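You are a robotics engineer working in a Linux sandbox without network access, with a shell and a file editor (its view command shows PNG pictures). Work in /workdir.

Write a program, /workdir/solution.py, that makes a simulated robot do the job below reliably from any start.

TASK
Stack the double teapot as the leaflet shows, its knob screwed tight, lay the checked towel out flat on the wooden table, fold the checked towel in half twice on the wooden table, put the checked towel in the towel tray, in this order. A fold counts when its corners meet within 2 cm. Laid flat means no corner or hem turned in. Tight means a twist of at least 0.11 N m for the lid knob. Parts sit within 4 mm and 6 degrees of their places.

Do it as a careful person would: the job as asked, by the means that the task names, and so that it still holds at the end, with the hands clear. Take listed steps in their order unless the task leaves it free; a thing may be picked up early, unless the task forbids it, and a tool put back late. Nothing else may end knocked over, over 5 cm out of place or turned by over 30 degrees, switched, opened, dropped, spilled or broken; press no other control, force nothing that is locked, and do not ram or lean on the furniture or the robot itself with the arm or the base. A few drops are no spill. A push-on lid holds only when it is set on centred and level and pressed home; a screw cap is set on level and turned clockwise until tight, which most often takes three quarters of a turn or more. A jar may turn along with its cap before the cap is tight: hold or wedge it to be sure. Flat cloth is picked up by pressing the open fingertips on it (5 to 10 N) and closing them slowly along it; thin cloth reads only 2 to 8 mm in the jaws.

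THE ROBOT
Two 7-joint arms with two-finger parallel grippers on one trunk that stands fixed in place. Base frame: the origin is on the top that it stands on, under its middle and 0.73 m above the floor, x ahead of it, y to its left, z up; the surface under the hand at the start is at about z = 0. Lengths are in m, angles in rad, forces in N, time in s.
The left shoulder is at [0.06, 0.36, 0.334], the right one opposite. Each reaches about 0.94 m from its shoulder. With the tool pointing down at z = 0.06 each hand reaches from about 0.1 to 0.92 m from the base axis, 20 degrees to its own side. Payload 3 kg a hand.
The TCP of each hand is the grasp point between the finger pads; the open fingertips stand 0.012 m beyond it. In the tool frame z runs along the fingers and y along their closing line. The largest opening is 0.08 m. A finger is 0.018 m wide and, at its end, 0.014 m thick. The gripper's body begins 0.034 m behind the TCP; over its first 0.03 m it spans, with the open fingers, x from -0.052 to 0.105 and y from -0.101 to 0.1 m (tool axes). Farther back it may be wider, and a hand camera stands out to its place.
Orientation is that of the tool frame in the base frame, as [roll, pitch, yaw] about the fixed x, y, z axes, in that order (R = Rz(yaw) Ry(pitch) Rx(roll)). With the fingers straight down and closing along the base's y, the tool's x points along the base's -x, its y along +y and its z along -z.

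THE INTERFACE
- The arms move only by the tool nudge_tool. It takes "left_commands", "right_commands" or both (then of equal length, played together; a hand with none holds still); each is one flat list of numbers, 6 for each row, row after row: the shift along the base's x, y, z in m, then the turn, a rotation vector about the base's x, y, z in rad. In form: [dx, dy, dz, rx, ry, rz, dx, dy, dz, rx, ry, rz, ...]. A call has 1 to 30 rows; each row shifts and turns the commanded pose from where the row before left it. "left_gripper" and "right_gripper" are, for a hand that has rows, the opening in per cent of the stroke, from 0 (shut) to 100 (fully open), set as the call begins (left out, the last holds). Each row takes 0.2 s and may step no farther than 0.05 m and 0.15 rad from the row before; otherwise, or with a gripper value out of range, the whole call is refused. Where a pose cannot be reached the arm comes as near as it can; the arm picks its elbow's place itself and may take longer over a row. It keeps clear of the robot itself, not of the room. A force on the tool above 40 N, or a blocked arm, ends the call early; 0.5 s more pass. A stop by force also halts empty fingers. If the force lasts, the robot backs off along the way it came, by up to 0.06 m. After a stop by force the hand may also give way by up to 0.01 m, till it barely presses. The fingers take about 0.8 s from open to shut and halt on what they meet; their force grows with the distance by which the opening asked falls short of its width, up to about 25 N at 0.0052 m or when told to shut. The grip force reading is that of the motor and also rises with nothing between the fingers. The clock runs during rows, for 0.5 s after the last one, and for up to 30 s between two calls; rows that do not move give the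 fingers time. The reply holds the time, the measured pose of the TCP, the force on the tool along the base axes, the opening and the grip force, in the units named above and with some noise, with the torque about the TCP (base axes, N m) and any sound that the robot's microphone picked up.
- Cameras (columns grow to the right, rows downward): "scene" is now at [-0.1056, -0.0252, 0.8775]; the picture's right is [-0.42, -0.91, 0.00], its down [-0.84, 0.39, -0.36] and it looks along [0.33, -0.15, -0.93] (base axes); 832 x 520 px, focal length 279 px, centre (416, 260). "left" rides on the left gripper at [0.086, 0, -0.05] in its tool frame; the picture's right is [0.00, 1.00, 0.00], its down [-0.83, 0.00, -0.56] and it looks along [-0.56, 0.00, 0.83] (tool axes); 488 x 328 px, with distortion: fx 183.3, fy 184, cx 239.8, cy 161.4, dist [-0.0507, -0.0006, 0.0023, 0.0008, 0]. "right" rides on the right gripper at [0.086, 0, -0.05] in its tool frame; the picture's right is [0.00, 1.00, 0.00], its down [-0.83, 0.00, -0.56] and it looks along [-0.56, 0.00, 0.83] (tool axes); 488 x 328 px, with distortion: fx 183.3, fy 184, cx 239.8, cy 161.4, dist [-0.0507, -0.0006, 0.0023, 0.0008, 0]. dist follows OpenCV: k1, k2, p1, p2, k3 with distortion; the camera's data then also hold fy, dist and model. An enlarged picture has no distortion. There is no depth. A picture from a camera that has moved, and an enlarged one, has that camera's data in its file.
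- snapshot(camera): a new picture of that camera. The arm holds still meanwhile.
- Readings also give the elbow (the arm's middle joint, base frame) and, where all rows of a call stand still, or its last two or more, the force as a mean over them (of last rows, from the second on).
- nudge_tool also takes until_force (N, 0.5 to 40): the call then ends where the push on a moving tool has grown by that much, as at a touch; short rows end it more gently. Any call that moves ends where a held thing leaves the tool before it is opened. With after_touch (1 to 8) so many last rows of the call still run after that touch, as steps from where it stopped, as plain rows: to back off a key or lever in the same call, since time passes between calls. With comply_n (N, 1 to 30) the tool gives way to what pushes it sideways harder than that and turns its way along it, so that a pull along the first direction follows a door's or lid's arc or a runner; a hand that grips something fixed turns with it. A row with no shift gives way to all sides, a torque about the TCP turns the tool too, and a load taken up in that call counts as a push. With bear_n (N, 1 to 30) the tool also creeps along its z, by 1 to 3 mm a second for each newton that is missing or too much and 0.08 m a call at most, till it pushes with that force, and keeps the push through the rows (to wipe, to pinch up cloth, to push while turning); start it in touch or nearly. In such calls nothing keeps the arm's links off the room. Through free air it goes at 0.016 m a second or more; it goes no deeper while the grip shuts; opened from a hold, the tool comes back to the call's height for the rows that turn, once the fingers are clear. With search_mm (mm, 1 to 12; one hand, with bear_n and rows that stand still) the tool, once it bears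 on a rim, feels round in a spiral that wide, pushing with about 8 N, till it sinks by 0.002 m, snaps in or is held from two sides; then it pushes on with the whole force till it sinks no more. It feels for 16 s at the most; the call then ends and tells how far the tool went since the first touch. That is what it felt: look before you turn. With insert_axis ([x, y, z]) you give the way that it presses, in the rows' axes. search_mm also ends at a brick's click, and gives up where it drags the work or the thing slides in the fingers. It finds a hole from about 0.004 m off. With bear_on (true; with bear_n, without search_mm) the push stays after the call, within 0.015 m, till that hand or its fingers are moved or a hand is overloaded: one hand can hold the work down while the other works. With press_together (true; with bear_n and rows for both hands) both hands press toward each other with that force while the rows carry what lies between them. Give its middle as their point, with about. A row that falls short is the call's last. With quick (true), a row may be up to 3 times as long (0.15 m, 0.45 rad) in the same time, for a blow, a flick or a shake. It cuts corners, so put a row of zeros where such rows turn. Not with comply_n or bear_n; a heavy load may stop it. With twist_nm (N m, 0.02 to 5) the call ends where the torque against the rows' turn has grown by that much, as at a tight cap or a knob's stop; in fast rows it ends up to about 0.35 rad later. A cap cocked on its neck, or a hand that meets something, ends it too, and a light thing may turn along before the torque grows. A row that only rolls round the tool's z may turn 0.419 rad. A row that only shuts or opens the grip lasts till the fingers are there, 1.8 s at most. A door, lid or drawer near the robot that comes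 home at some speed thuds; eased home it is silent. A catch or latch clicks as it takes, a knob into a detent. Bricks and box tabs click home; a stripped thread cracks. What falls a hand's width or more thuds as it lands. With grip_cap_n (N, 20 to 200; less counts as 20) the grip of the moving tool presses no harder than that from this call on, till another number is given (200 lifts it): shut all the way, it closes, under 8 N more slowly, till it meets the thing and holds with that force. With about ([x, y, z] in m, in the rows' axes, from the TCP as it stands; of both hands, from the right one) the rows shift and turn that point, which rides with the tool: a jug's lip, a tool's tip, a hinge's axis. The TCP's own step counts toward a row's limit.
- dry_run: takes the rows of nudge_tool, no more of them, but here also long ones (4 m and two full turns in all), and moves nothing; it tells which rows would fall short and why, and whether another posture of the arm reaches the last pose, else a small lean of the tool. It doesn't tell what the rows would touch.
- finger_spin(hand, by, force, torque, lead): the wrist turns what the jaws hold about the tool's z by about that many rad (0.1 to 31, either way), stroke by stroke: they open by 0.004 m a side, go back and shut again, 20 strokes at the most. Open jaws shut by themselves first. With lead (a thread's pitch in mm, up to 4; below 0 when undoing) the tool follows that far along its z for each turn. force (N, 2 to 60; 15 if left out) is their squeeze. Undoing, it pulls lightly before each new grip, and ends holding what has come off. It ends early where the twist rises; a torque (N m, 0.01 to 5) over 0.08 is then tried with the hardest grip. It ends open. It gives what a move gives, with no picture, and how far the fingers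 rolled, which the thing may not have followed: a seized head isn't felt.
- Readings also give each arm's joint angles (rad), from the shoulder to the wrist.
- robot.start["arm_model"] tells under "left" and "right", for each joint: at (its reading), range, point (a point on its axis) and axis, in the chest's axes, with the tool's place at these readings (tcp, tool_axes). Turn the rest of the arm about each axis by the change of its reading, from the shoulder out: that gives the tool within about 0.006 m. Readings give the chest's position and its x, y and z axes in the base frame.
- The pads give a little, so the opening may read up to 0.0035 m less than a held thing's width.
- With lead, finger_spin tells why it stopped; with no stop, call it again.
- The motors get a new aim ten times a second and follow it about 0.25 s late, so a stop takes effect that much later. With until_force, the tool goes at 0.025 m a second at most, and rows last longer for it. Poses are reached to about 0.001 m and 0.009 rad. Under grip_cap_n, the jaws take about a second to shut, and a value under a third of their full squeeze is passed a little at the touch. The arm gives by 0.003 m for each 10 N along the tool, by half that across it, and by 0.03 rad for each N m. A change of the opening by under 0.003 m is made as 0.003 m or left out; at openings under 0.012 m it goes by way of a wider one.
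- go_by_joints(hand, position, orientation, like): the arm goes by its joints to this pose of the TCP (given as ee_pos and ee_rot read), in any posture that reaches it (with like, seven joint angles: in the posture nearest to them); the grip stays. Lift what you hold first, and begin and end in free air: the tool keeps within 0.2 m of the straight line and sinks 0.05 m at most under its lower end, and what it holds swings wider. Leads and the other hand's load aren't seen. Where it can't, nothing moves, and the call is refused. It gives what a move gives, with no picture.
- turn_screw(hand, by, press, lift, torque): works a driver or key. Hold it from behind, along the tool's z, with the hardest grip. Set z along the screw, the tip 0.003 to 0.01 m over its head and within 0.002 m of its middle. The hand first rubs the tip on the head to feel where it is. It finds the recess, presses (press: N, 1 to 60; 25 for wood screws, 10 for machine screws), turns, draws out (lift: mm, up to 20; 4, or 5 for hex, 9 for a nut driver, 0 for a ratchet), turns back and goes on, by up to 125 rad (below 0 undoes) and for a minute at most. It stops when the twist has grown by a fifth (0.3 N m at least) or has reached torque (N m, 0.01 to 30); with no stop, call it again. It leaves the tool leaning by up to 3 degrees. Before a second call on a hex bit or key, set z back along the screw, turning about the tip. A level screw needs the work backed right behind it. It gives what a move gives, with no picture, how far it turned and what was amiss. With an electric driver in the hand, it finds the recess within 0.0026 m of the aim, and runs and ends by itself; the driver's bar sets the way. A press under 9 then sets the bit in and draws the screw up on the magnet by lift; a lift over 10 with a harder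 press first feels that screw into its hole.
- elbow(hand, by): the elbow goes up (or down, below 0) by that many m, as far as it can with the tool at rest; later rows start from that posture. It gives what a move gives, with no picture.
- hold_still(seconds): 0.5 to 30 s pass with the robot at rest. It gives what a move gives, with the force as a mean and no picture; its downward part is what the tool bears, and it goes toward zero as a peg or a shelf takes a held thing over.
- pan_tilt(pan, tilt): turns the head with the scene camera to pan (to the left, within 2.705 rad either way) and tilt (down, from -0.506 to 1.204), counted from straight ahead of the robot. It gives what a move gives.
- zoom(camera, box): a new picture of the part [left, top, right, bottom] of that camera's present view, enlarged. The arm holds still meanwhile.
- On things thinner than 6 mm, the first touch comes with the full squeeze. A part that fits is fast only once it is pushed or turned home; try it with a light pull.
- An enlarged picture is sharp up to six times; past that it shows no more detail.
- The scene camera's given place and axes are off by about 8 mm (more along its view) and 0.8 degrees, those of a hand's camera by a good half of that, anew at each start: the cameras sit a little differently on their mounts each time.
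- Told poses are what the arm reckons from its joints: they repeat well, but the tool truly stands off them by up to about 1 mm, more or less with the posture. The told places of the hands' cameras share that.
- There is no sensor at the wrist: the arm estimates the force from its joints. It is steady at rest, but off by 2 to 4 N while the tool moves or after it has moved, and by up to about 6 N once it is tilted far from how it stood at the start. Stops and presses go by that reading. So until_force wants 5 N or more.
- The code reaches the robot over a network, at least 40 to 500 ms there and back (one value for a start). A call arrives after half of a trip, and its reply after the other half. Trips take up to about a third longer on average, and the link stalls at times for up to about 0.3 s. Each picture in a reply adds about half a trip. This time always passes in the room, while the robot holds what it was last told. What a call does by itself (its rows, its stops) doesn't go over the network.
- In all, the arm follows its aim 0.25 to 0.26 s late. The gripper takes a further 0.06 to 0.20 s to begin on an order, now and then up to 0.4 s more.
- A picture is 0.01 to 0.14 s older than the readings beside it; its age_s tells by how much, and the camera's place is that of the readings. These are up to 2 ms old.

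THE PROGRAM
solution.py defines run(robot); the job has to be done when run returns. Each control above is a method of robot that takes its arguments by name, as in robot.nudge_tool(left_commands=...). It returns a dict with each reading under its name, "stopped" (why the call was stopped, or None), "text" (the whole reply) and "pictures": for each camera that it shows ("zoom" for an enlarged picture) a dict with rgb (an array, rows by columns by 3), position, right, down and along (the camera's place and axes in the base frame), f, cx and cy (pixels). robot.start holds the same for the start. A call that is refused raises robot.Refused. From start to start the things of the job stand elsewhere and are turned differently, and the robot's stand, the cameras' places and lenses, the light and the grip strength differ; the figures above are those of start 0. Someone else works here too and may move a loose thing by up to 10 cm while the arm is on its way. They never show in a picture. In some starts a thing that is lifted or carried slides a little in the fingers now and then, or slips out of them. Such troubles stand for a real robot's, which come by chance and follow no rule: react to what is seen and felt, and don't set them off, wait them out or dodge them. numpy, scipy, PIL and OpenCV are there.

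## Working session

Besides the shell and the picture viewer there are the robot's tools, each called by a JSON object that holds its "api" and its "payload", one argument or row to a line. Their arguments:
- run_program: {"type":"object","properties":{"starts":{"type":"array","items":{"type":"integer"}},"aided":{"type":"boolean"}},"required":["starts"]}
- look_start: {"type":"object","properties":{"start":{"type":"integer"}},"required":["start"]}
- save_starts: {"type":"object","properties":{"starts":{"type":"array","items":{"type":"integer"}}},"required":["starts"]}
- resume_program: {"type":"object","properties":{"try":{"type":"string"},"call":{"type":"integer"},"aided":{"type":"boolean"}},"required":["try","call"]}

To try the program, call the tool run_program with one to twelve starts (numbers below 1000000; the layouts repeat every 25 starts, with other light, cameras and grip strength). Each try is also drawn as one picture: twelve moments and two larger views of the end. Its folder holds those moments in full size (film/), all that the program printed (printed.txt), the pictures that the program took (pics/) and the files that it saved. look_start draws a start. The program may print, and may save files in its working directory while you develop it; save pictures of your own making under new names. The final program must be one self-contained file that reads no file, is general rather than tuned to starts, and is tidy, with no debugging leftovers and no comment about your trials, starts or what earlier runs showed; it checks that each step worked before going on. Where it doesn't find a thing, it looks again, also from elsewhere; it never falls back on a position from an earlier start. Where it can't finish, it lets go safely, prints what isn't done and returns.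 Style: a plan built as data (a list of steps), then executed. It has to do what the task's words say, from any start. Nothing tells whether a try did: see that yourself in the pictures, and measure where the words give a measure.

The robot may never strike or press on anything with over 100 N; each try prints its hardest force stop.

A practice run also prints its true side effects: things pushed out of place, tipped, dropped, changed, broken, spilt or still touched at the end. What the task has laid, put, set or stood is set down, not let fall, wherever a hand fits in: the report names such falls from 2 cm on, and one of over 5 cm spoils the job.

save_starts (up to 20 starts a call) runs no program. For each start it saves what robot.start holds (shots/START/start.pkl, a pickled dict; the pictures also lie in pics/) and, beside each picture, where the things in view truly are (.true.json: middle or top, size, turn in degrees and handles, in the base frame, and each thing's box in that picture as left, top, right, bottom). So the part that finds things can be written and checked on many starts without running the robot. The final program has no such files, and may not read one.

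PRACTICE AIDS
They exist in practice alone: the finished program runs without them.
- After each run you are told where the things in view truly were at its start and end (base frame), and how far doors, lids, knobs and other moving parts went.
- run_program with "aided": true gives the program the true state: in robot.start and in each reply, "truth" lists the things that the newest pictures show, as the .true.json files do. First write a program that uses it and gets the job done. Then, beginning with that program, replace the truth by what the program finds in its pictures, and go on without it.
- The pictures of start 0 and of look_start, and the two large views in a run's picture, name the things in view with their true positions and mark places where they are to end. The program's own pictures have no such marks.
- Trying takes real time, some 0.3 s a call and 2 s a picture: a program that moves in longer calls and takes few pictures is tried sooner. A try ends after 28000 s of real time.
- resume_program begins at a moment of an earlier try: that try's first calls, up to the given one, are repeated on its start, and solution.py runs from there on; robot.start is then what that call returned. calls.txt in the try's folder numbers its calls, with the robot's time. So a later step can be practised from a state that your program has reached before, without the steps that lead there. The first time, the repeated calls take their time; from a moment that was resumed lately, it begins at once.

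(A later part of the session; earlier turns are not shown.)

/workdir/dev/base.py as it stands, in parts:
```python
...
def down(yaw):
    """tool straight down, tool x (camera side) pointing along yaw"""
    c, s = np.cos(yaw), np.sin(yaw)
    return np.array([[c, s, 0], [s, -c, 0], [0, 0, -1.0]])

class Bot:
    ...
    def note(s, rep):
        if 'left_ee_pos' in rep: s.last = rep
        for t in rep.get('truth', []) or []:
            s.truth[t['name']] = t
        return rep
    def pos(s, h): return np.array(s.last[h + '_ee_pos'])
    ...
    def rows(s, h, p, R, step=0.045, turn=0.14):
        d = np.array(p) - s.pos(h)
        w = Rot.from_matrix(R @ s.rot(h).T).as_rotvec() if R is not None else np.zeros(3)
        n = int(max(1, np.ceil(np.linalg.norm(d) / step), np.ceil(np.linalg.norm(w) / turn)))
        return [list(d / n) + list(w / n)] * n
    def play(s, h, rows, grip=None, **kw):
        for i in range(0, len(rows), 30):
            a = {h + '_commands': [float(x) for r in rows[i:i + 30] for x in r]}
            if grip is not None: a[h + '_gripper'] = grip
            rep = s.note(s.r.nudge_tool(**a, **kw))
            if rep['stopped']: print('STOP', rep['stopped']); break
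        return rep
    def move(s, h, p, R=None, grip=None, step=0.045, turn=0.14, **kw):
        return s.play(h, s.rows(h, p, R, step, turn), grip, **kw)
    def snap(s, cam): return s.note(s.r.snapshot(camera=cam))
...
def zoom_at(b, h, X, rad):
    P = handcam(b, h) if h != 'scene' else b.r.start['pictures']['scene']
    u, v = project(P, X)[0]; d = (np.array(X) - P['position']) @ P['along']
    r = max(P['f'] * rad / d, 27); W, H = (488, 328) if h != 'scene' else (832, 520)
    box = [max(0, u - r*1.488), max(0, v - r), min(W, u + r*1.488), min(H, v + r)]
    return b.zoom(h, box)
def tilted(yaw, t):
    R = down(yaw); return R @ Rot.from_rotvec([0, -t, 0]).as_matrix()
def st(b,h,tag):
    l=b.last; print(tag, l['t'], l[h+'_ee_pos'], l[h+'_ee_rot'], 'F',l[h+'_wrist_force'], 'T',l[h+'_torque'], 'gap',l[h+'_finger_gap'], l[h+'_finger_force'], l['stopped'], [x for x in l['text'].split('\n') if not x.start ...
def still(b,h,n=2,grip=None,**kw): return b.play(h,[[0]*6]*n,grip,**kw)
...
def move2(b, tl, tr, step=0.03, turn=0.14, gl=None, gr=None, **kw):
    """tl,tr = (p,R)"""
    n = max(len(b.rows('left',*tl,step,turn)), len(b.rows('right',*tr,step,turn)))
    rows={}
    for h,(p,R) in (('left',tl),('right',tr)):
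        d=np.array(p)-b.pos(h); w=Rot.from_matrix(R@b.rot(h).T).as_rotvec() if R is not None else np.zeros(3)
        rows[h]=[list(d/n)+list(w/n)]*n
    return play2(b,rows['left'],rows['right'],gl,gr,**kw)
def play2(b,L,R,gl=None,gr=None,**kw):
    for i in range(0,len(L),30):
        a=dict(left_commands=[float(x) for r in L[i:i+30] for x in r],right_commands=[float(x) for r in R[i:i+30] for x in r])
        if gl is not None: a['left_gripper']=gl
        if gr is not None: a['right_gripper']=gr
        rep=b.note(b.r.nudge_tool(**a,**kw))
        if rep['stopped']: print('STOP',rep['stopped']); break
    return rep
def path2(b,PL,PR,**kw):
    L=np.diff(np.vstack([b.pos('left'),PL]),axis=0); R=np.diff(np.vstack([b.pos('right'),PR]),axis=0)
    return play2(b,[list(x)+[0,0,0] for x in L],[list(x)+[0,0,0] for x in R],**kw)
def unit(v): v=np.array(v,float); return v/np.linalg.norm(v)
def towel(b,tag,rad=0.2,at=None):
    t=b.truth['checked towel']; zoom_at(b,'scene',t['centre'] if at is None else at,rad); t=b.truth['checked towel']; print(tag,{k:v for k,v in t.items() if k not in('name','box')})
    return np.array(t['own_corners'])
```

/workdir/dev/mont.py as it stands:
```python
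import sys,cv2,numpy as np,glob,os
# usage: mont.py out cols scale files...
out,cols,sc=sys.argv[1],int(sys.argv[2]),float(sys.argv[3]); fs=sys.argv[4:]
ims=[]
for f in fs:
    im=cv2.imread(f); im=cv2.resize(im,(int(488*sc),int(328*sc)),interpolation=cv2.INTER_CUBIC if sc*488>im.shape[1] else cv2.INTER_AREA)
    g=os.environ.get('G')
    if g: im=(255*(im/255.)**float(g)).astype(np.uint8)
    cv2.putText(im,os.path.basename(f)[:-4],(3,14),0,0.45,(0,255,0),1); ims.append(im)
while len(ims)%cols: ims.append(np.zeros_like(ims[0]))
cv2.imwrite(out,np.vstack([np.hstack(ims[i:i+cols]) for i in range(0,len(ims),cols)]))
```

View /workdir/pics/a.png

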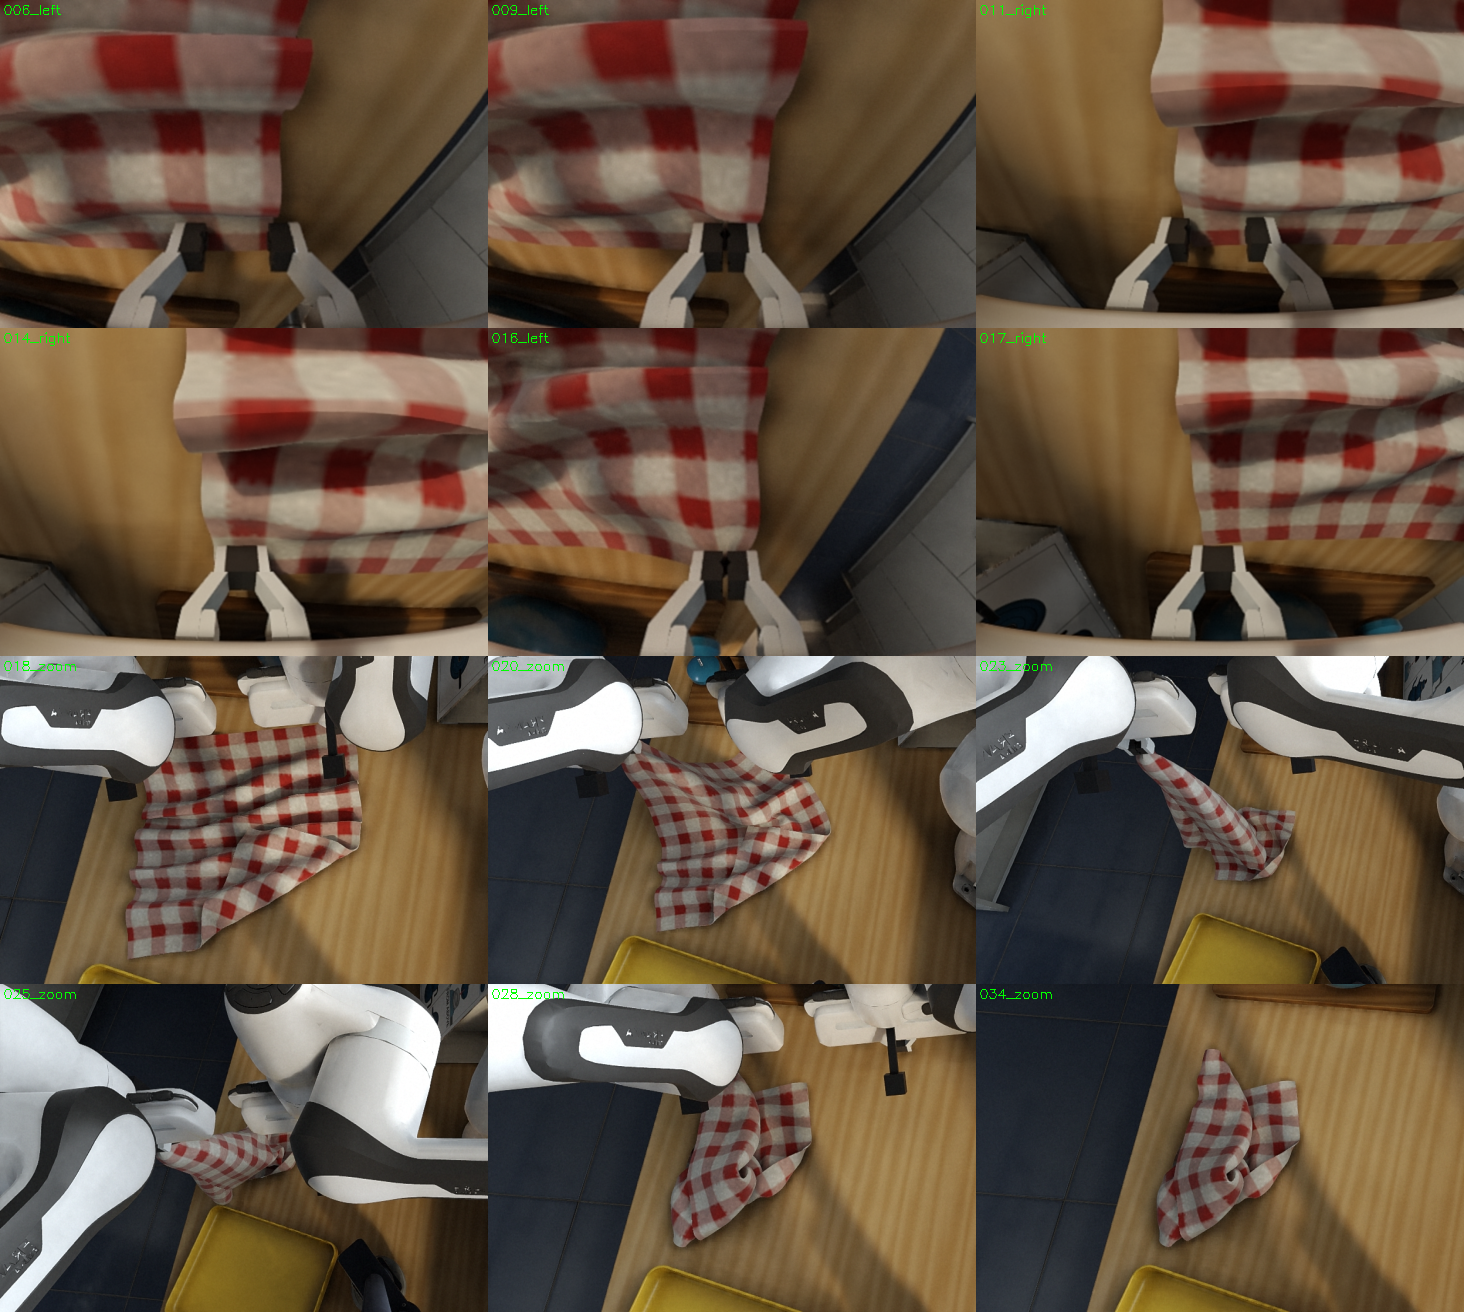

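```bash
cd /workdir; python3 - <<'EOF'
import pickle
d={s:pickle.load(open(f'shots/{s}/start.pkl','rb'))['left_ee_pos'] for s in range(25)}
open('dev/base.py','a').write(f'''
_L={d}
def which(robot): return min(_L,key=lambda s:np.linalg.norm(np.array(_L[s])-robot.start['left_ee_pos']))
up=np.array([0,0,1.])
def rotz(v,a): return Rot.from_rotvec([0,0,a]).apply(v)
''')
EOF
cat dev/base.py > solution.py; cat >> solution.py <<'EOF'
import time
def run(robot):
    b = Bot(robot); t0=time.time(); s=which(robot); h='right'
    C=np.array(b.truth['checked towel']['own_corners']); C[:,2]=0
    e=unit(C[0]-C[3]); n=np.array([e[1],-e[0],0]); 
    if n@(C[1]-C[0])<0: n=-n
    # variants: (angle of closing line from the edge, opening %, inset along e, inset along n)
    V={9:(0,65,0.032,0.012), 8:(135,55,0.025,0.025), 7:(45,60,0.02,0.02), 5:(90,60,0.012,0.03)}[s]
    b.move('left',[0.5,0.05,0.2],tilted(np.radians(90),0.5))
    a=np.radians(V[0]); u=np.cos(a)*e+np.sin(a)*n
    yaw=np.arctan2(u[1],u[0])+np.pi/2; yaw%=2*np.pi
    if not (1.9<yaw<5.1): yaw=(yaw+np.pi)%(2*np.pi)
    R=down(yaw)
    for k in range(2):
        c=towel(b,'before',0.1,C[3])[3]; c[2]=0
        p=c+e*V[2]+n*V[3]
        b.move(h,p+up*0.1,R,grip=V[1]); b.move(h,p+up*0.03,R); b.move(h,p+up*0.014,R,step=0.005)
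        if k==0: b.move('left',[c[0]+0.12,c[1]+0.2,0.075],tilted(np.arctan2(0.2,0.12)+(0 if 0 else 0),0.55) if 0 else tilted(np.radians(85),0.55))
        still(b,h,8,bear_n=7); st(b,h,'bear'); zoom_at(b,'left',p+up*0.01,0.05)
        still(b,h,8,0,bear_n=7); st(b,h,'pinch'); zoom_at(b,'left',p+up*0.01,0.05); print(b.truth['checked towel']['own_corners'][3]-b.pos(h))
        b.move(h,p+up*0.07,R,step=0.02); st(b,h,'lift'); zoom_at(b,'left',p+up*0.05,0.05); print(b.truth['checked towel']['own_corners'][3]-b.pos(h))
        b.move(h,p+up*0.015,R,step=0.02)
        if k==0: still(b,h,4,V[1])
        else: still(b,h,4,bear_n=5); still(b,h,6,V[1],bear_n=5)
        st(b,h,'open')
        b.move(h,p+up*0.1,R,step=0.02); zoom_at(b,'left',p+up*0.01,0.05); print('moved',b.truth['checked towel']['own_corners'][3]-c)
    print(time.time()-t0)
EOF
```

```text
(no output)
```

{"api": "run_program", "payload": {
  "starts": [9,8,7,5],
  "aided": true
}}

```text
start 9: the program ran to its end; ended at 47 s after 31 calls; force stops 0; side effects: none; picture: runs/012_start9/film.png
truly, at the start (base frame, m): enamel kettle middle [0.523, -0.28, 0.06], turned 45.0 degrees; enamel teapot middle [0.608, -0.411, 0.05], turned 45.0 degrees; tea strainer middle [0.743, -0.435, 0.028], turned 123.0 degrees; teapot lid middle [0.653, -0.172, 0.03], turned -129.0 degrees; knob collar middle [0.801, -0.359, 0.004], turned 76.0 degrees; lid knob middle [0.719, -0.314, 0.02], turned 67.0 degrees; checked towel middle [0.354, -0.063, 0.01], its own corners [[0.539, -0.028, 0.001], [0.317, 0.134, 0.001], [0.353, -0.07, 0.013], [0.375, -0.267, 0.002]], 59% lying open; wooden table top [0.23, -0.216, 0.0], turned 135.0 degrees; towel tray top [0.164, 0.176, 0.004], turned 123.0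 degrees; teapot leaflet middle [0.409, -0.563, 0.133], turned 140.0 degrees; drying board middle [0.587, -0.304, 0.005], turned 135.0 degrees
truly, at the end (base frame, m): enamel kettle middle [0.523, -0.28, 0.06], turned 45.0 degrees; enamel teapot middle [0.608, -0.411, 0.05], turned 45.0 degrees; tea strainer middle [0.743, -0.435, 0.028], turned 123.0 degrees; teapot lid middle [0.653, -0.172, 0.03], turned -129.0 degrees; knob collar middle [0.801, -0.359, 0.004], turned 76.0 degrees; lid knob middle [0.719, -0.314, 0.02], turned 67.0 degrees; checked towel middle [0.358, -0.071, 0.008], its own corners [[0.565, -0.076, 0.001], [0.317, 0.134, 0.001], [0.353, -0.072, 0.011], [0.383, -0.275, 0.001]], 65% lying open; wooden table top [0.23, -0.216, 0.0], turned 135.0 degrees; towel tray top [0.164, 0.176, 0.004], turned 123.0 degrees; drying board middle [0.587, -0.304, 0.005], turned 135.0 degrees; teapot leaflet middle [0.409, -0.563, 0.133], turned 140.0 degrees; towel tray middle [0.164, 0.176, 0.015], turned 123.0 degrees
before {'centre': [0.354, -0.063, 0.01], 'corners': [[0.539, -0.028, 0.001], [0.317, 0.134, 0.001], [0.242, -0.164, 0.005], [0.375, -0.267, 0.002]], 'top_z': 0.034, 'own_corners': [[0.539, -0.028, 0.001], [0.317, 0.134, 0.001], [0.353, -0.07, 0.013], [0.375, -0.267, 0.002]], 'lies_open': 0.59}
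bear 12.0 [0.3835, -0.2344, 0.014] [3.141, -0.002, 2.541] F [-1.3, -1.5, 7.3] T [0.13, 0.07, 0.01] gap 0.0518 0.0 None []
pinch 16.3 [0.3828, -0.2342, 0.0142] [3.141, 0.0, 2.543] F [0.7, -0.8, 3.7] T [0.3, 0.12, 0.01] gap 0.0025 32.8 None []
[ 0.0012 -0.0178 -0.0132]
lift 18.0 [0.3828, -0.2337, 0.0697] [-3.14, 0.001, 2.535] F [0.8, 0.6, 0.1] T [-0.04, 0.09, 0.08] gap 0.0025 32.7 None []
[ 0.0062 -0.0103 -0.0277]
open 21.9 [0.3839, -0.2343, 0.0147] [-3.138, 0.002, 2.543] F [0.6, 0.2, 1.5] T [0.02, 0.12, 0.06] gap 0.0518 0.1 None []
moved [ 0.008 -0.001  0.001]
before {'centre': [0.357, -0.07, 0.009], 'corners': [[0.56, -0.079, 0.001], [0.317, 0.134, 0.001], [0.241, -0.164, 0.005], [0.383, -0.268, 0.001]], 'top_z': 0.034, 'own_corners': [[0.56, -0.079, 0.001], [0.317, 0.134, 0.001], [0.353, -0.072, 0.012], [0.383, -0.268, 0.001]], 'lies_open': 0.63}
bear 30.4 [0.3908, -0.2347, 0.014] [3.14, 0.003, 2.541] F [0.1, 0.4, 6.3] T [0.13, 0.09, 0.06] gap 0.0518 0.1 None []
pinch 37.8 [0.3906, -0.2354, 0.0141] [3.14, 0.005, 2.543] F [-0.3, 0.7, 6.6] T [-0.07, 0.23, -0.03] gap 0.0031 5.3 None []
[ 0.0034 -0.0186 -0.0131]
lift 39.5 [0.3907, -0.235, 0.068] [-3.138, -0.002, 2.536] F [0.5, 0.3, 0.2] T [0.06, 0.4, -0.17] gap 0.0028 4.8 None []
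[ 0.0073 -0.011  -0.027 ]
open 45.1 [0.3924, -0.2337, 0.0141] [3.138, 0.0, 2.546] F [0.4, 0.8, 5.1] T [0.06, -0.01, 0.0] gap 0.0515 0.0 None []
moved [ 0.    -0.007  0.001]
110.65687680244446

start 8: the program ran to its end; ended at 48 s after 31 calls; force stops 2, the hardest at 40 N; side effects: none; picture: runs/012_start8/film.png
truly, at the start (base frame, m): enamel kettle middle [0.559, -0.315, 0.06], turned 45.0 degrees; enamel teapot middle [0.643, -0.446, 0.05], turned 45.0 degrees; tea strainer middle [0.796, -0.44, 0.028], turned -114.0 degrees; teapot lid middle [0.777, -0.231, 0.021], turned -125.0 degrees; knob collar middle [0.536, -0.085, 0.005], turned 112.0 degrees; lid knob middle [0.751, -0.489, 0.01], turned 125.0 degrees; checked towel middle [0.393, -0.059, 0.01], its own corners [[0.577, -0.021, 0.001], [0.353, 0.137, 0.001], [0.391, -0.066, 0.012], [0.418, -0.262, 0.002]], 59% lying open; wooden table top [0.265, -0.251, 0.0], turned 135.0 degrees; towel tray top [0.192, 0.142, 0.004], turned 139.0 degrees; teapot leaflet middle [0.46, -0.613, 0.133], turned 139.0 degrees; drying board middle [0.622, -0.339, 0.005], turned 135.0 degrees
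truly, at the end (base frame, m): enamel kettle middle [0.559, -0.315, 0.06], turned 45.0 degrees; enamel teapot middle [0.643, -0.446, 0.05], turned 45.0 degrees; tea strainer middle [0.796, -0.44, 0.028], turned -114.0 degrees; teapot lid middle [0.777, -0.231, 0.021], turned -125.0 degrees; knob collar middle [0.531, -0.104, 0.006], turned 112.0 degrees; lid knob middle [0.751, -0.489, 0.01], turned 125.0 degrees; checked towel middle [0.392, -0.066, 0.009], its own corners [[0.577, -0.045, 0.001], [0.353, 0.137, 0.001], [0.391, -0.07, 0.012], [0.409, -0.277, 0.001]], 61% lying open; wooden table top [0.265, -0.251, 0.0], turned 135.0 degrees; towel tray top [0.192, 0.142, 0.004], turned 139.0 degrees; drying board middle [0.622, -0.339, 0.005], turned 135.0 degrees; teapot leaflet middle [0.46, -0.613, 0.133], turned 139.0 degrees; towel tray middle [0.192, 0.142, 0.015], turned 139.0 degrees
 -0.6, 2.9] T [0.04, 0.15, 0.02] gap 0.0441 0.0 stopped in row 6 (right hand): the force on the tool passed its limit at 40 N (the readings are from after the stop); the commanded pose is now the measured one ['stops so far: 1, the hardest at 40 N', 'stopped in row 6 (right hand): the force on the tool passed its limit at 40 N (the readings are from after the stop); the commanded pose is now the measured one']
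pinch 18.3 [0.412, -0.2279, 0.0135] [-3.138, 0.004, -1.37] F [-1.7, -2.0, 19.8] T [-0.05, 0.06, 0.21] gap 0.0023 29.5 None ['stops so far: 1, the hardest at 40 N']
[ 0.018  -0.0231  0.0045]
lift 20.4 [0.4099, -0.2273, 0.0688] [3.138, -0.003, -1.37] F [0.4, 0.2, -0.1] T [-0.19, 0.1, 0.21] gap 0.0019 30.3 None ['stops so far: 1, the hardest at 40 N']
[ 0.0181 -0.0237  0.0042]
open 24.8 [0.4114, -0.2273, 0.0154] [3.14, 0.003, -1.37] F [-0.5, -1.0, 1.4] T [-0.21, 0.0, -0.06] gap 0.0437 0.1 None ['stops so far: 1, the hardest at 40 N']
moved [ 0.002 -0.008  0.003]
before {'centre': [0.393, -0.066, 0.009], 'corners': [[0.577, -0.045, 0.001], [0.353, 0.137, 0.001], [0.277, -0.16, 0.005], [0.42, -0.27, 0.003]], 'top_z': 0.034, 'own_corners': [[0.577, -0.045, 0.001], [0.353, 0.137, 0.001], [0.391, -0.07, 0.012], [0.42, -0.27, 0.003]], 'lies_open': 0.61}
bear 34.6 [0.4137, -0.2349, 0.0139] [3.14, 0.0, -1.368] F [0.0, 0.2, 1.3] T [0.04, -0.16, 0.28] gap 0.0437 0.0 None ['stops so far: 1, the hardest at 40 N']
STOP stopped in row 1 (right hand): the force on the tool passed its limit at 40 N (the readings are from after the stop); the commanded pose is now the measured one
pinch 36.5 [0.4133, -0.235, 0.0136] [3.136, -0.005, -1.369] F [-2.0, 0.9, 6.3] T [-0.22, -0.06, 0.03] gap 0.0236 0.1 stopped in row 1 (right hand): the force on the tool passed its limit at 40 N (the readings are from after the stop); the commanded pose is now the measured one ['stops so far: 2, the hardest at 40 N', 'stopped in row 1 (right hand): the force on the tool passed its limit at 40 N (the readings are from after the stop); the commanded pose is now the measured one']
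[ 0.0067 -0.038  -0.0126]
lift 38.6 [0.4132, -0.2353, 0.0698] [-3.138, 0.002, -1.368] F [-0.3, 0.1, -0.3] T [-0.07, -0.01, -0.05] gap 0.0 23.3 None ['stops so far: 2, the hardest at 40 N']
[-0.0012 -0.0397 -0.0678]
open 45.0 [0.4127, -0.2351, 0.0139] [3.14, 0.002, -1.368] F [-1.0, -0.1, 3.2] T [-0.03, -0.2, 0.24] gap 0.0441 0.3 None ['stops so far: 2, the hardest at 40 N']
moved [-0.011 -0.007  0.001]
104.0010437965393

start 7: the program ran to its end; ended at 45 s after 31 calls; force stops 2, the hardest at 40 N; side effects: none; picture: runs/012_start7/film.png
truly, at the start (base frame, m): enamel kettle middle [0.559, -0.315, 0.06], turned 45.0 degrees; enamel teapot middle [0.687, -0.496, 0.048], turned -45.0 degrees; tea strainer middle [0.789, -0.452, 0.028], turned -60.0 degrees; teapot lid middle [0.733, -0.237, 0.03], turned 41.0 degrees; knob collar middle [0.534, -0.108, 0.004], turned -45.0 degrees; lid knob middle [0.559, -0.172, 0.01], turned 62.0 degrees; checked towel middle [0.38, -0.057, 0.01], its own corners [[0.567, -0.04, 0.001], [0.365, 0.138, 0.014], [0.378, -0.066, 0.013], [0.383, -0.262, 0.002]], 60% lying open; wooden table top [0.265, -0.251, 0.0], turned 135.0 degrees; towel tray top [0.191, 0.112, 0.004], turned 135.0 degrees; teapot leaflet middle [0.475, -0.657, 0.133], turned 127.0 degrees; drying board middle [0.622, -0.339, 0.005], turned 135.0 degrees
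truly, at the end (base frame, m): enamel kettle middle [0.559, -0.315, 0.06], turned 45.0 degrees; enamel teapot middle [0.687, -0.496, 0.048], turned -45.0 degrees; tea strainer middle [0.789, -0.452, 0.028], turned -60.0 degrees; teapot lid middle [0.733, -0.237, 0.03], turned 41.0 degrees; knob collar middle [0.534, -0.108, 0.004], turned -45.0 degrees; lid knob middle [0.559, -0.172, 0.01], turned 62.0 degrees; checked towel middle [0.38, -0.07, 0.008], its own corners [[0.555, -0.05, 0.001], [0.365, 0.138, 0.014], [0.375, -0.076, 0.013], [0.392, -0.275, 0.001]], 63% lying open; wooden table top [0.265, -0.251, 0.0], turned 135.0 degrees; towel tray top [0.191, 0.112, 0.004], turned 135.0 degrees; drying board middle [0.622, -0.339, 0.005], turned 135.0 degrees; towel tray middle [0.191, 0.112, 0.015], turned 135.0 degrees; teapot leaflet middle [0.475, -0.657, 0.133], turned 127.0 degrees
T [-0.1, 0.01, -0.08] gap 0.0481 0.1 stopped in row 6 (right hand): the force on the tool passed its limit at 40 N (the readings are from after the stop); the commanded pose is now the measured one ['stops so far: 1, the hardest at 40 N', 'stopped in row 6 (right hand): the force on the tool passed its limit at 40 N (the readings are from after the stop); the commanded pose is now the measured one']
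STOP stopped in row 8 (right hand): the force on the tool passed its limit at 40 N (the readings are from after the stop); the commanded pose is now the measured one
pinch 19.1 [0.3803, -0.2346, 0.013] [3.141, 0.002, -3.049] F [-0.2, 0.7, 2.9] T [-0.03, -0.01, -0.03] gap 0.0026 17.0 stopped in row 8 (right hand): the force on the tool passed its limit at 40 N (the readings are from after the stop); the commanded pose is now the measured one ['stops so far: 2, the hardest at 40 N', 'stopped in row 8 (right hand): the force on the tool passed its limit at 40 N (the readings are from after the stop); the commanded pose is now the measured one']
[ 0.0057 -0.0064 -0.012 ]
lift 20.6 [0.3804, -0.2336, 0.0692] [3.14, 0.001, -3.049] F [0.6, -0.4, 0.2] T [-0.03, 0.13, -0.13] gap 0.0026 16.8 None ['stops so far: 2, the hardest at 40 N']
[ 0.0056 -0.0054 -0.0192]
open 24.0 [0.3809, -0.2343, 0.0152] [-3.141, 0.003, -3.049] F [0.0, 0.5, 1.6] T [-0.08, 0.04, -0.09] gap 0.0484 0.0 None ['stops so far: 2, the hardest at 40 N']
moved [ 0.007 -0.003  0.001]
before {'centre': [0.382, -0.065, 0.009], 'corners': [[0.564, -0.049, 0.001], [0.365, 0.138, 0.014], [0.256, -0.146, 0.005], [0.39, -0.265, 0.001]], 'top_z': 0.034, 'own_corners': [[0.564, -0.049, 0.001], [0.365, 0.138, 0.014], [0.378, -0.07, 0.013], [0.39, -0.265, 0.001]], 'lies_open': 0.62}
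bear 32.0 [0.3865, -0.2368, 0.0135] [-3.14, 0.002, -3.049] F [-0.9, 1.6, 3.0] T [-0.16, -0.08, -0.01] gap 0.0484 0.0 None ['stops so far: 2, the hardest at 40 N']
pinch 35.8 [0.3866, -0.2367, 0.0134] [3.142, 0.002, -3.049] F [0.2, 0.5, 1.6] T [-0.05, 0.1, -0.15] gap 0.0023 41.4 None ['stops so far: 2, the hardest at 40 N']
[ 0.0024 -0.0053 -0.0134]
lift 37.3 [0.3881, -0.2368, 0.0689] [3.14, 0.004, -3.049] F [0.1, -0.1, 0.6] T [-0.03, 0.1, -0.16] gap 0.0023 40.4 None ['stops so far: 2, the hardest at 40 N']
[ 0.0009 -0.0062 -0.0199]
open 43.0 [0.3875, -0.2367, 0.0131] [-3.14, -0.002, -3.042] F [0.2, 0.5, 5.1] T [-0.03, 0.14, -0.08] gap 0.0481 0.0 None ['stops so far: 2, the hardest at 40 N']
moved [ 0.002 -0.01   0.001]
114.65062403678894

start 5: the program ran to its end; ended at 56 s after 31 calls; force stops 0; side effects: none; picture: runs/012_start5/film.png
truly, at the start (base frame, m): enamel kettle middle [0.559, -0.315, 0.06], turned 45.0 degrees; enamel teapot middle [0.733, -0.476, 0.045], turned 49.0 degrees; tea strainer middle [0.85, -0.352, 0.032], turned -153.0 degrees; teapot lid middle [0.762, -0.23, 0.026], turned 89.0 degrees; knob collar middle [0.516, -0.124, 0.004], turned 52.0 degrees; lid knob middle [0.677, -0.117, 0.01], turned -78.0 degrees; checked towel middle [0.387, -0.03, 0.01], its own corners [[0.573, -0.005, 0.001], [0.36, 0.169, 0.001], [0.385, -0.038, 0.012], [0.399, -0.235, 0.002]], 60% lying open; wooden table top [0.265, -0.251, 0.0], turned 135.0 degrees; towel tray top [0.156, 0.129, 0.004], turned 133.0 degrees; teapot leaflet middle [0.49, -0.661, 0.133], turned 138.0 degrees; drying board middle [0.622, -0.339, 0.005], turned 135.0 degrees
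truly, at the end (base frame, m): enamel kettle middle [0.559, -0.315, 0.06], turned 45.0 degrees; enamel teapot middle [0.733, -0.476, 0.045], turned 49.0 degrees; tea strainer middle [0.85, -0.352, 0.032], turned -153.0 degrees; teapot lid middle [0.762, -0.23, 0.026], turned 89.0 degrees; knob collar middle [0.516, -0.124, 0.004], turned 52.0 degrees; lid knob middle [0.677, -0.117, 0.01], turned -78.0 degrees; checked towel middle [0.392, -0.039, 0.009], its own corners [[0.589, -0.04, 0.001], [0.36, 0.169, 0.001], [0.386, -0.044, 0.015], [0.399, -0.244, 0.001]], 64% lying open; wooden table top [0.265, -0.251, 0.0], turned 135.0 degrees; towel tray top [0.156, 0.129, 0.004], turned 133.0 degrees; drying board middle [0.622, -0.339, 0.005], turned 135.0 degrees; towel tray middle [0.156, 0.129, 0.015], turned 133.0 degrees
before {'centre': [0.387, -0.03, 0.01], 'corners': [[0.573, -0.005, 0.001], [0.36, 0.169, 0.001], [0.27, -0.126, 0.005], [0.399, -0.235, 0.002]], 'top_z': 0.035, 'own_corners': [[0.573, -0.005, 0.001], [0.36, 0.169, 0.001], [0.385, -0.038, 0.012], [0.399, -0.235, 0.002]], 'lies_open': 0.6}
bear 13.8 [0.3821, -0.2074, 0.0138] [3.14, 0.005, -2.22] F [1.4, 1.5, 3.2] T [-0.28, 0.2, -0.17] gap 0.048 0.0 None []
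pinch 21.6 [0.3818, -0.2077, 0.0139] [3.138, 0.004, -2.218] F [0.2, 0.8, 3.3] T [-0.2, -0.15, -0.08] gap 0.0028 9.9 None []
[ 0.0072 -0.0183 -0.0129]
lift 23.7 [0.3822, -0.2072, 0.0692] [-3.138, -0.002, -2.22] F [0.7, 0.4, 1.0] T [-0.1, 0.16, -0.12] gap 0.0028 10.2 None []
[-0.0012 -0.0128 -0.0282]
open 27.8 [0.3829, -0.207, 0.0147] [-3.138, -0.002, -2.22] F [-1.9, 0.1, 3.0] T [-0.08, -0.15, -0.01] gap 0.0482 0.0 None []
moved [ 0.    -0.007  0.001]
before {'centre': [0.391, -0.036, 0.009], 'corners': [[0.588, -0.034, 0.001], [0.36, 0.169, 0.001], [0.268, -0.125, 0.005], [0.399, -0.242, 0.001]], 'top_z': 0.035, 'own_corners': [[0.588, -0.034, 0.001], [0.36, 0.169, 0.001], [0.386, -0.042, 0.012], [0.399, -0.242, 0.001]], 'lies_open': 0.63}
bear 37.3 [0.3815, -0.2144, 0.0135] [3.138, 0.002, -2.217] F [-1.3, 1.2, 6.6] T [-0.2, -0.13, 0.02] gap 0.0482 0.0 None []
pinch 45.1 [0.3816, -0.2146, 0.0136] [3.138, 0.0, -2.215] F [-0.7, 1.6, 7.3] T [-0.25, -0.14, -0.03] gap 0.0028 10.4 None []
[ 0.0044 -0.0184 -0.0126]
lift 47.2 [0.3819, -0.2145, 0.0697] [-3.14, -0.001, -2.222] F [-0.8, 1.3, 2.4] T [-0.2, -0.07, -0.18] gap 0.0028 10.5 None []
[-0.0009 -0.0145 -0.0277]
open 53.4 [0.3831, -0.2148, 0.014] [3.141, 0.0, -2.222] F [-0.5, 0.3, 5.0] T [-0.1, -0.11, 0.01] gap 0.0482 0.0 None []
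moved [ 0.    -0.002  0.001]
128.78910446166992
```

```bash
cd /workdir; ls runs
```

```text
002_start1
004_start0
005_start0
006_start0
007_start9
008_start9
009_start9
010_start9
011_start9
012_start5
012_start7
012_start8
012_start9
```

```bash
cd /workdir; python3 dev/mont.py pics/a.png 5 0.62 $(for s in 9 8 7 5; do ls runs/012_start$s/pics/*zoom.png; done)
```

```text
(no output)
```

View /workdir/pics/a.png

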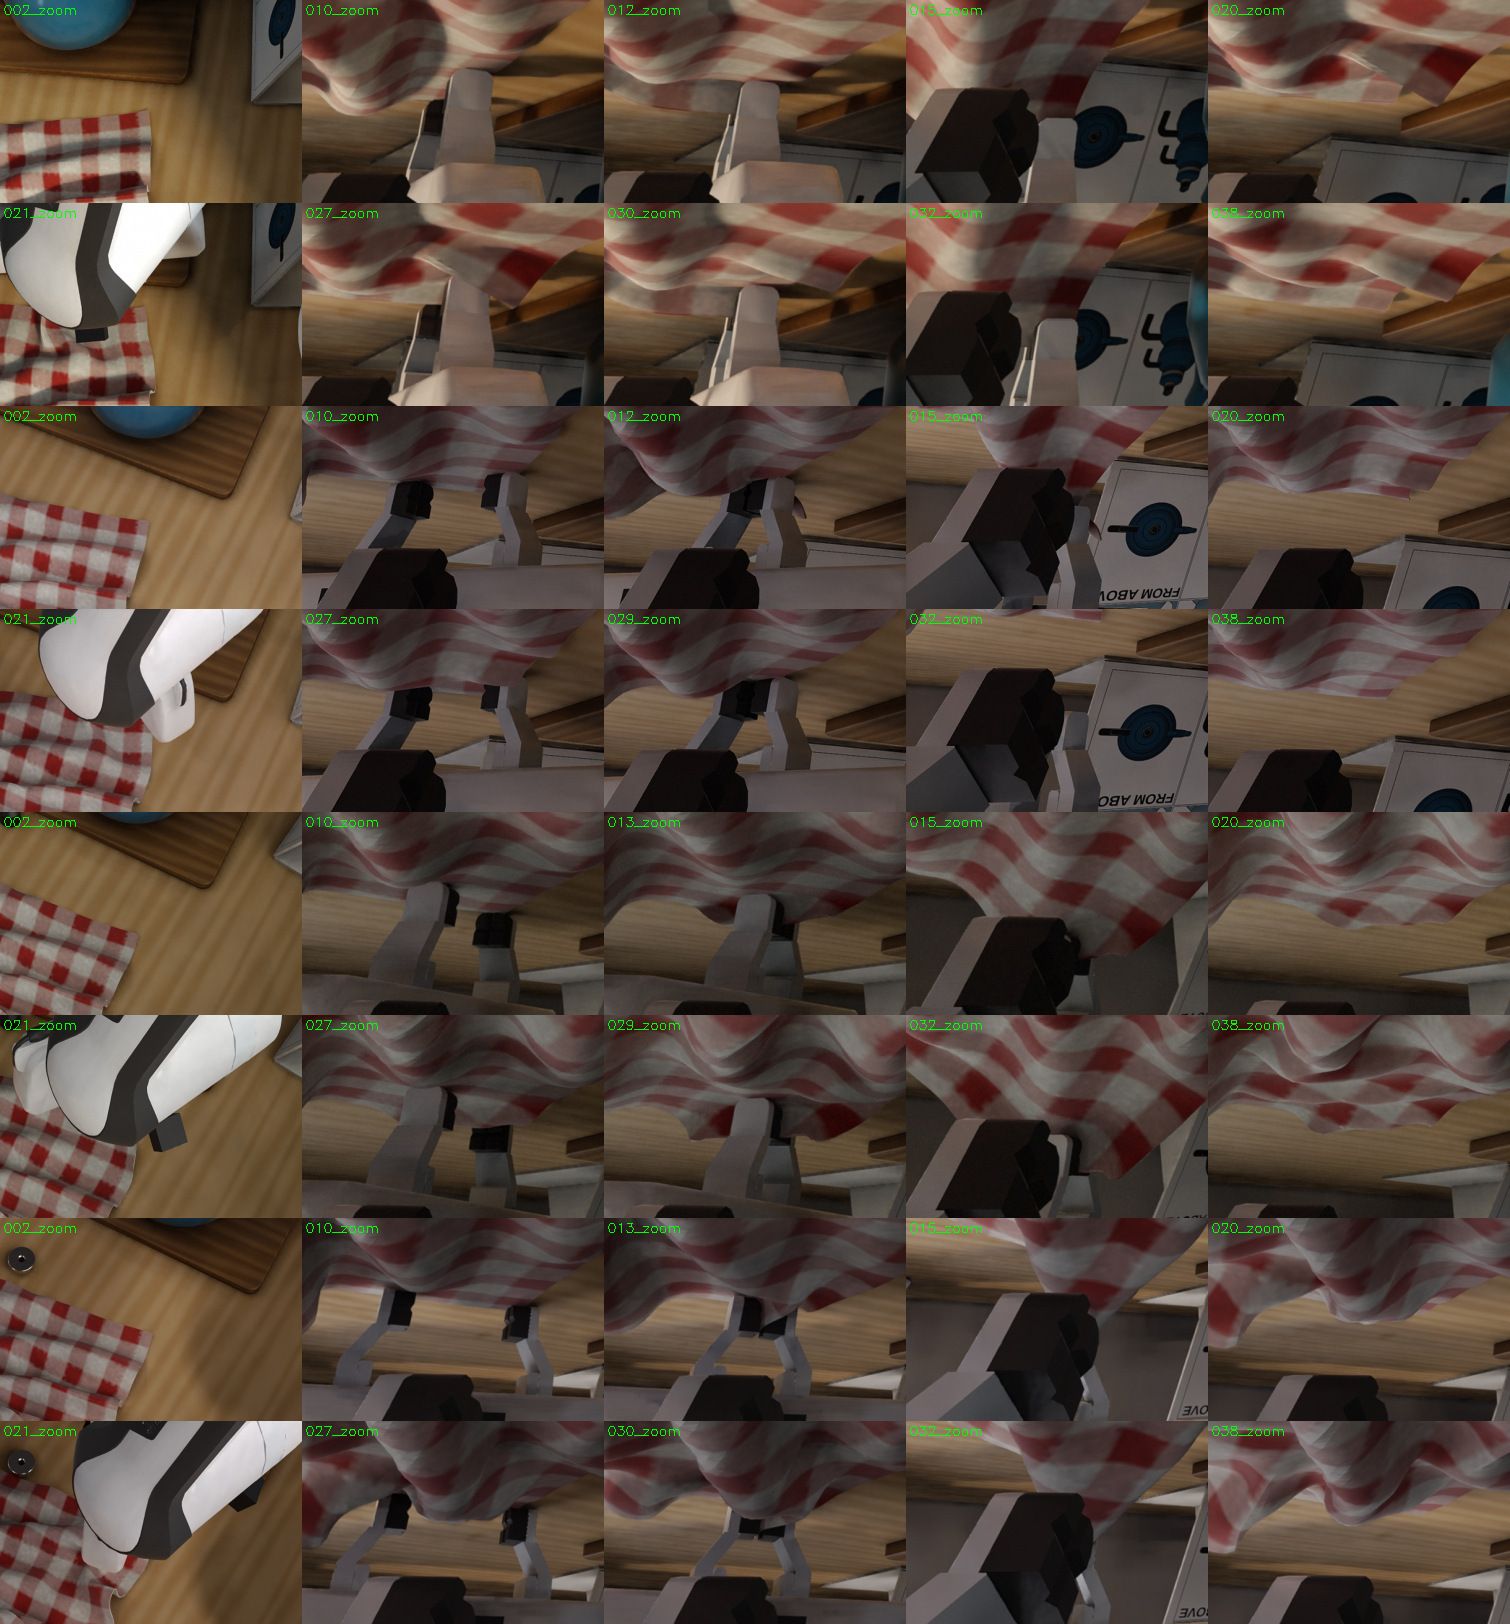

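```bash
cd /workdir; cat >> dev/base.py <<'EOF'
def brief(b,h):
    l=b.last; return f"{h[0]} z{l[h+'_ee_pos'][2]:.4f} F{l[h+'_wrist_force'][2]:.1f} gap{l[h+'_finger_gap']:.4f} g{l[h+'_finger_force']:.0f}"
def tw(b,tag,at,rad=0.22):
    zoom_at(b,'scene',at,rad); t=b.truth['checked towel']; print(tag,t['own_corners'],t['lies_open'],t['top_z']); return np.array(t['own_corners'])
def pinch(b,h,op):
    b.play(h,[[0,0,-0.003,0,0,0]]*8,until_force=5); m=brief(b,h)
    b.play(h,[[0,0,-0.0015,0,0,0]]+[[0]*6]*2); m+=' | '+brief(b,h)
    for k in range(3):
        r=still(b,h,1,0); m+=' | '+brief(b,h)
        if not r['stopped']: break
    print(m)
_play=Bot.play
def quiet(s,h,rows,grip=None,**kw):
    for i in range(0,len(rows),30):
        a={h+'_commands':[float(x) for r in rows[i:i+30] for x in r]}
        if grip is not None: a[h+'_gripper']=grip
        rep=s.note(s.r.nudge_tool(**a,**kw))
        if rep['stopped']:
            if 'as was asked' not in rep['stopped']: print('STOP',rep['stopped'][:70])
            break
    return rep
Bot.play=quiet
EOF
cat dev/base.py > solution.py; cat >> solution.py <<'EOF'
import time
def run(robot):
    b = Bot(robot); t0=time.time(); s=which(robot)
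    a=np.radians(b.truth['wooden table']['yaw']); T=-np.array([np.cos(a),np.sin(a),0]); S=rotz(T,np.pi/2)
    mid=T*(0.31 if s==9 else 0.345)+S*0.22
    # (closing angle from the held edge, opening, inset along edge, inset across)
    V={9:(90,60,0.013,0.028), 8:(45,60,0.02,0.02), 4:(90,55,0.013,0.02), 5:(45,60,0.027,0.027)}[s]
    def grasp(cl,cr,n):
        e=unit(cr-cl); out=[]
        for c,sg in ((cl,1),(cr,-1)):
            an=np.radians(V[0]); u=np.cos(an)*e*sg+np.sin(an)*n
            x=rotz(u,np.pi/2)
            if x@T>0: x=-x
            p=c+e*sg*V[2]+n*V[3]; p[2]=0
            out.append((p,down(np.arctan2(x[1],x[0]))))
        (pl,Rl),(pr,Rr)=out
        move2(b,(pl+up*0.15,Rl),(pr+up*0.15,Rr),step=0.045,gl=V[1],gr=V[1]); move2(b,(pl+up*0.025,Rl),(pr+up*0.025,Rr))
        pinch(b,'left',V[1]); pinch(b,'right',V[1])
        return pl,Rl,pr,Rr
    def away():
        move2(b,(b.pos('left')+up*0.08,None),(b.pos('right')+up*0.08,None))
        move2(b,([0.45,0.25,0.25],None),([0.45,-0.38,0.33],None),step=0.045)
    C=np.array(b.truth['checked towel']['own_corners']); C[:,2]=0
    e=unit(C[0]-C[1]); n=rotz(e,-np.pi/2)
    pl,Rl,pr,Rr=grasp(C[1],C[0],n)
    turn=np.arctan2(np.cross(e,T)[2],e@T); Z=Rot.from_rotvec([0,0,turn]).as_matrix()
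    w=0.30-2*V[2]-(0.005 if V[0]==90 else 0.01)
    def two(sv,z,**kw): return move2(b,(mid+S*sv-T*w/2+up*z,Z@Rl),(mid+S*sv+T*w/2+up*z,Z@Rr),**kw)
    move2(b,(pl+up*0.06,Rl),(pr+up*0.06,Rr)); print(brief(b,'left'),brief(b,'right'))
    two(0.0,0.25); two(-0.12,0.36); print(brief(b,'left'),brief(b,'right')); tw(b,'hang',mid+up*0.15,0.25)
    two(-0.17,0.335); two(0.11,0.03,step=0.02); two(0.135,0.016,step=0.01); tw(b,'laid',mid)
    play2(b,[[0]*6]*4,[[0]*6]*4,V[1],V[1]); away(); C=tw(b,'flat',mid)
    print([round(np.linalg.norm(C[i]-C[i-1]),3) for i in range(4)])
    # fold 1
    C[:,2]=0
    e=unit(C[0]-C[1]); n=rotz(e,-np.pi/2)
    pl,Rl,pr,Rr=grasp(C[1],C[0],n)
    ql=C[2]+e*V[2]-n*0.012; qr=C[3]-e*V[2]-n*0.012
    PL=[];PR=[]
    for th in np.linspace(0,np.pi,21)[1:]:
        f=(1-np.cos(th))/2; z=0.018+0.10*np.sin(th)
        PL.append(pl+(ql-pl)*f+up*z); PR.append(pr+(qr-pr)*f+up*z)
    path2(b,PL,PR); print(brief(b,'left'),brief(b,'right')); tw(b,'over',mid); b.snap('left'); b.snap('right')
    play2(b,[[0]*6]*4,[[0]*6]*4,V[1],V[1]); away(); C=tw(b,'fold1',mid)
    print('err',[((C[i]-C[j])@T,(C[i]-C[j])@S) for i,j in ((1,2),(0,3))])
    print(time.time()-t0)
EOF
```

```text
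(no output)
```

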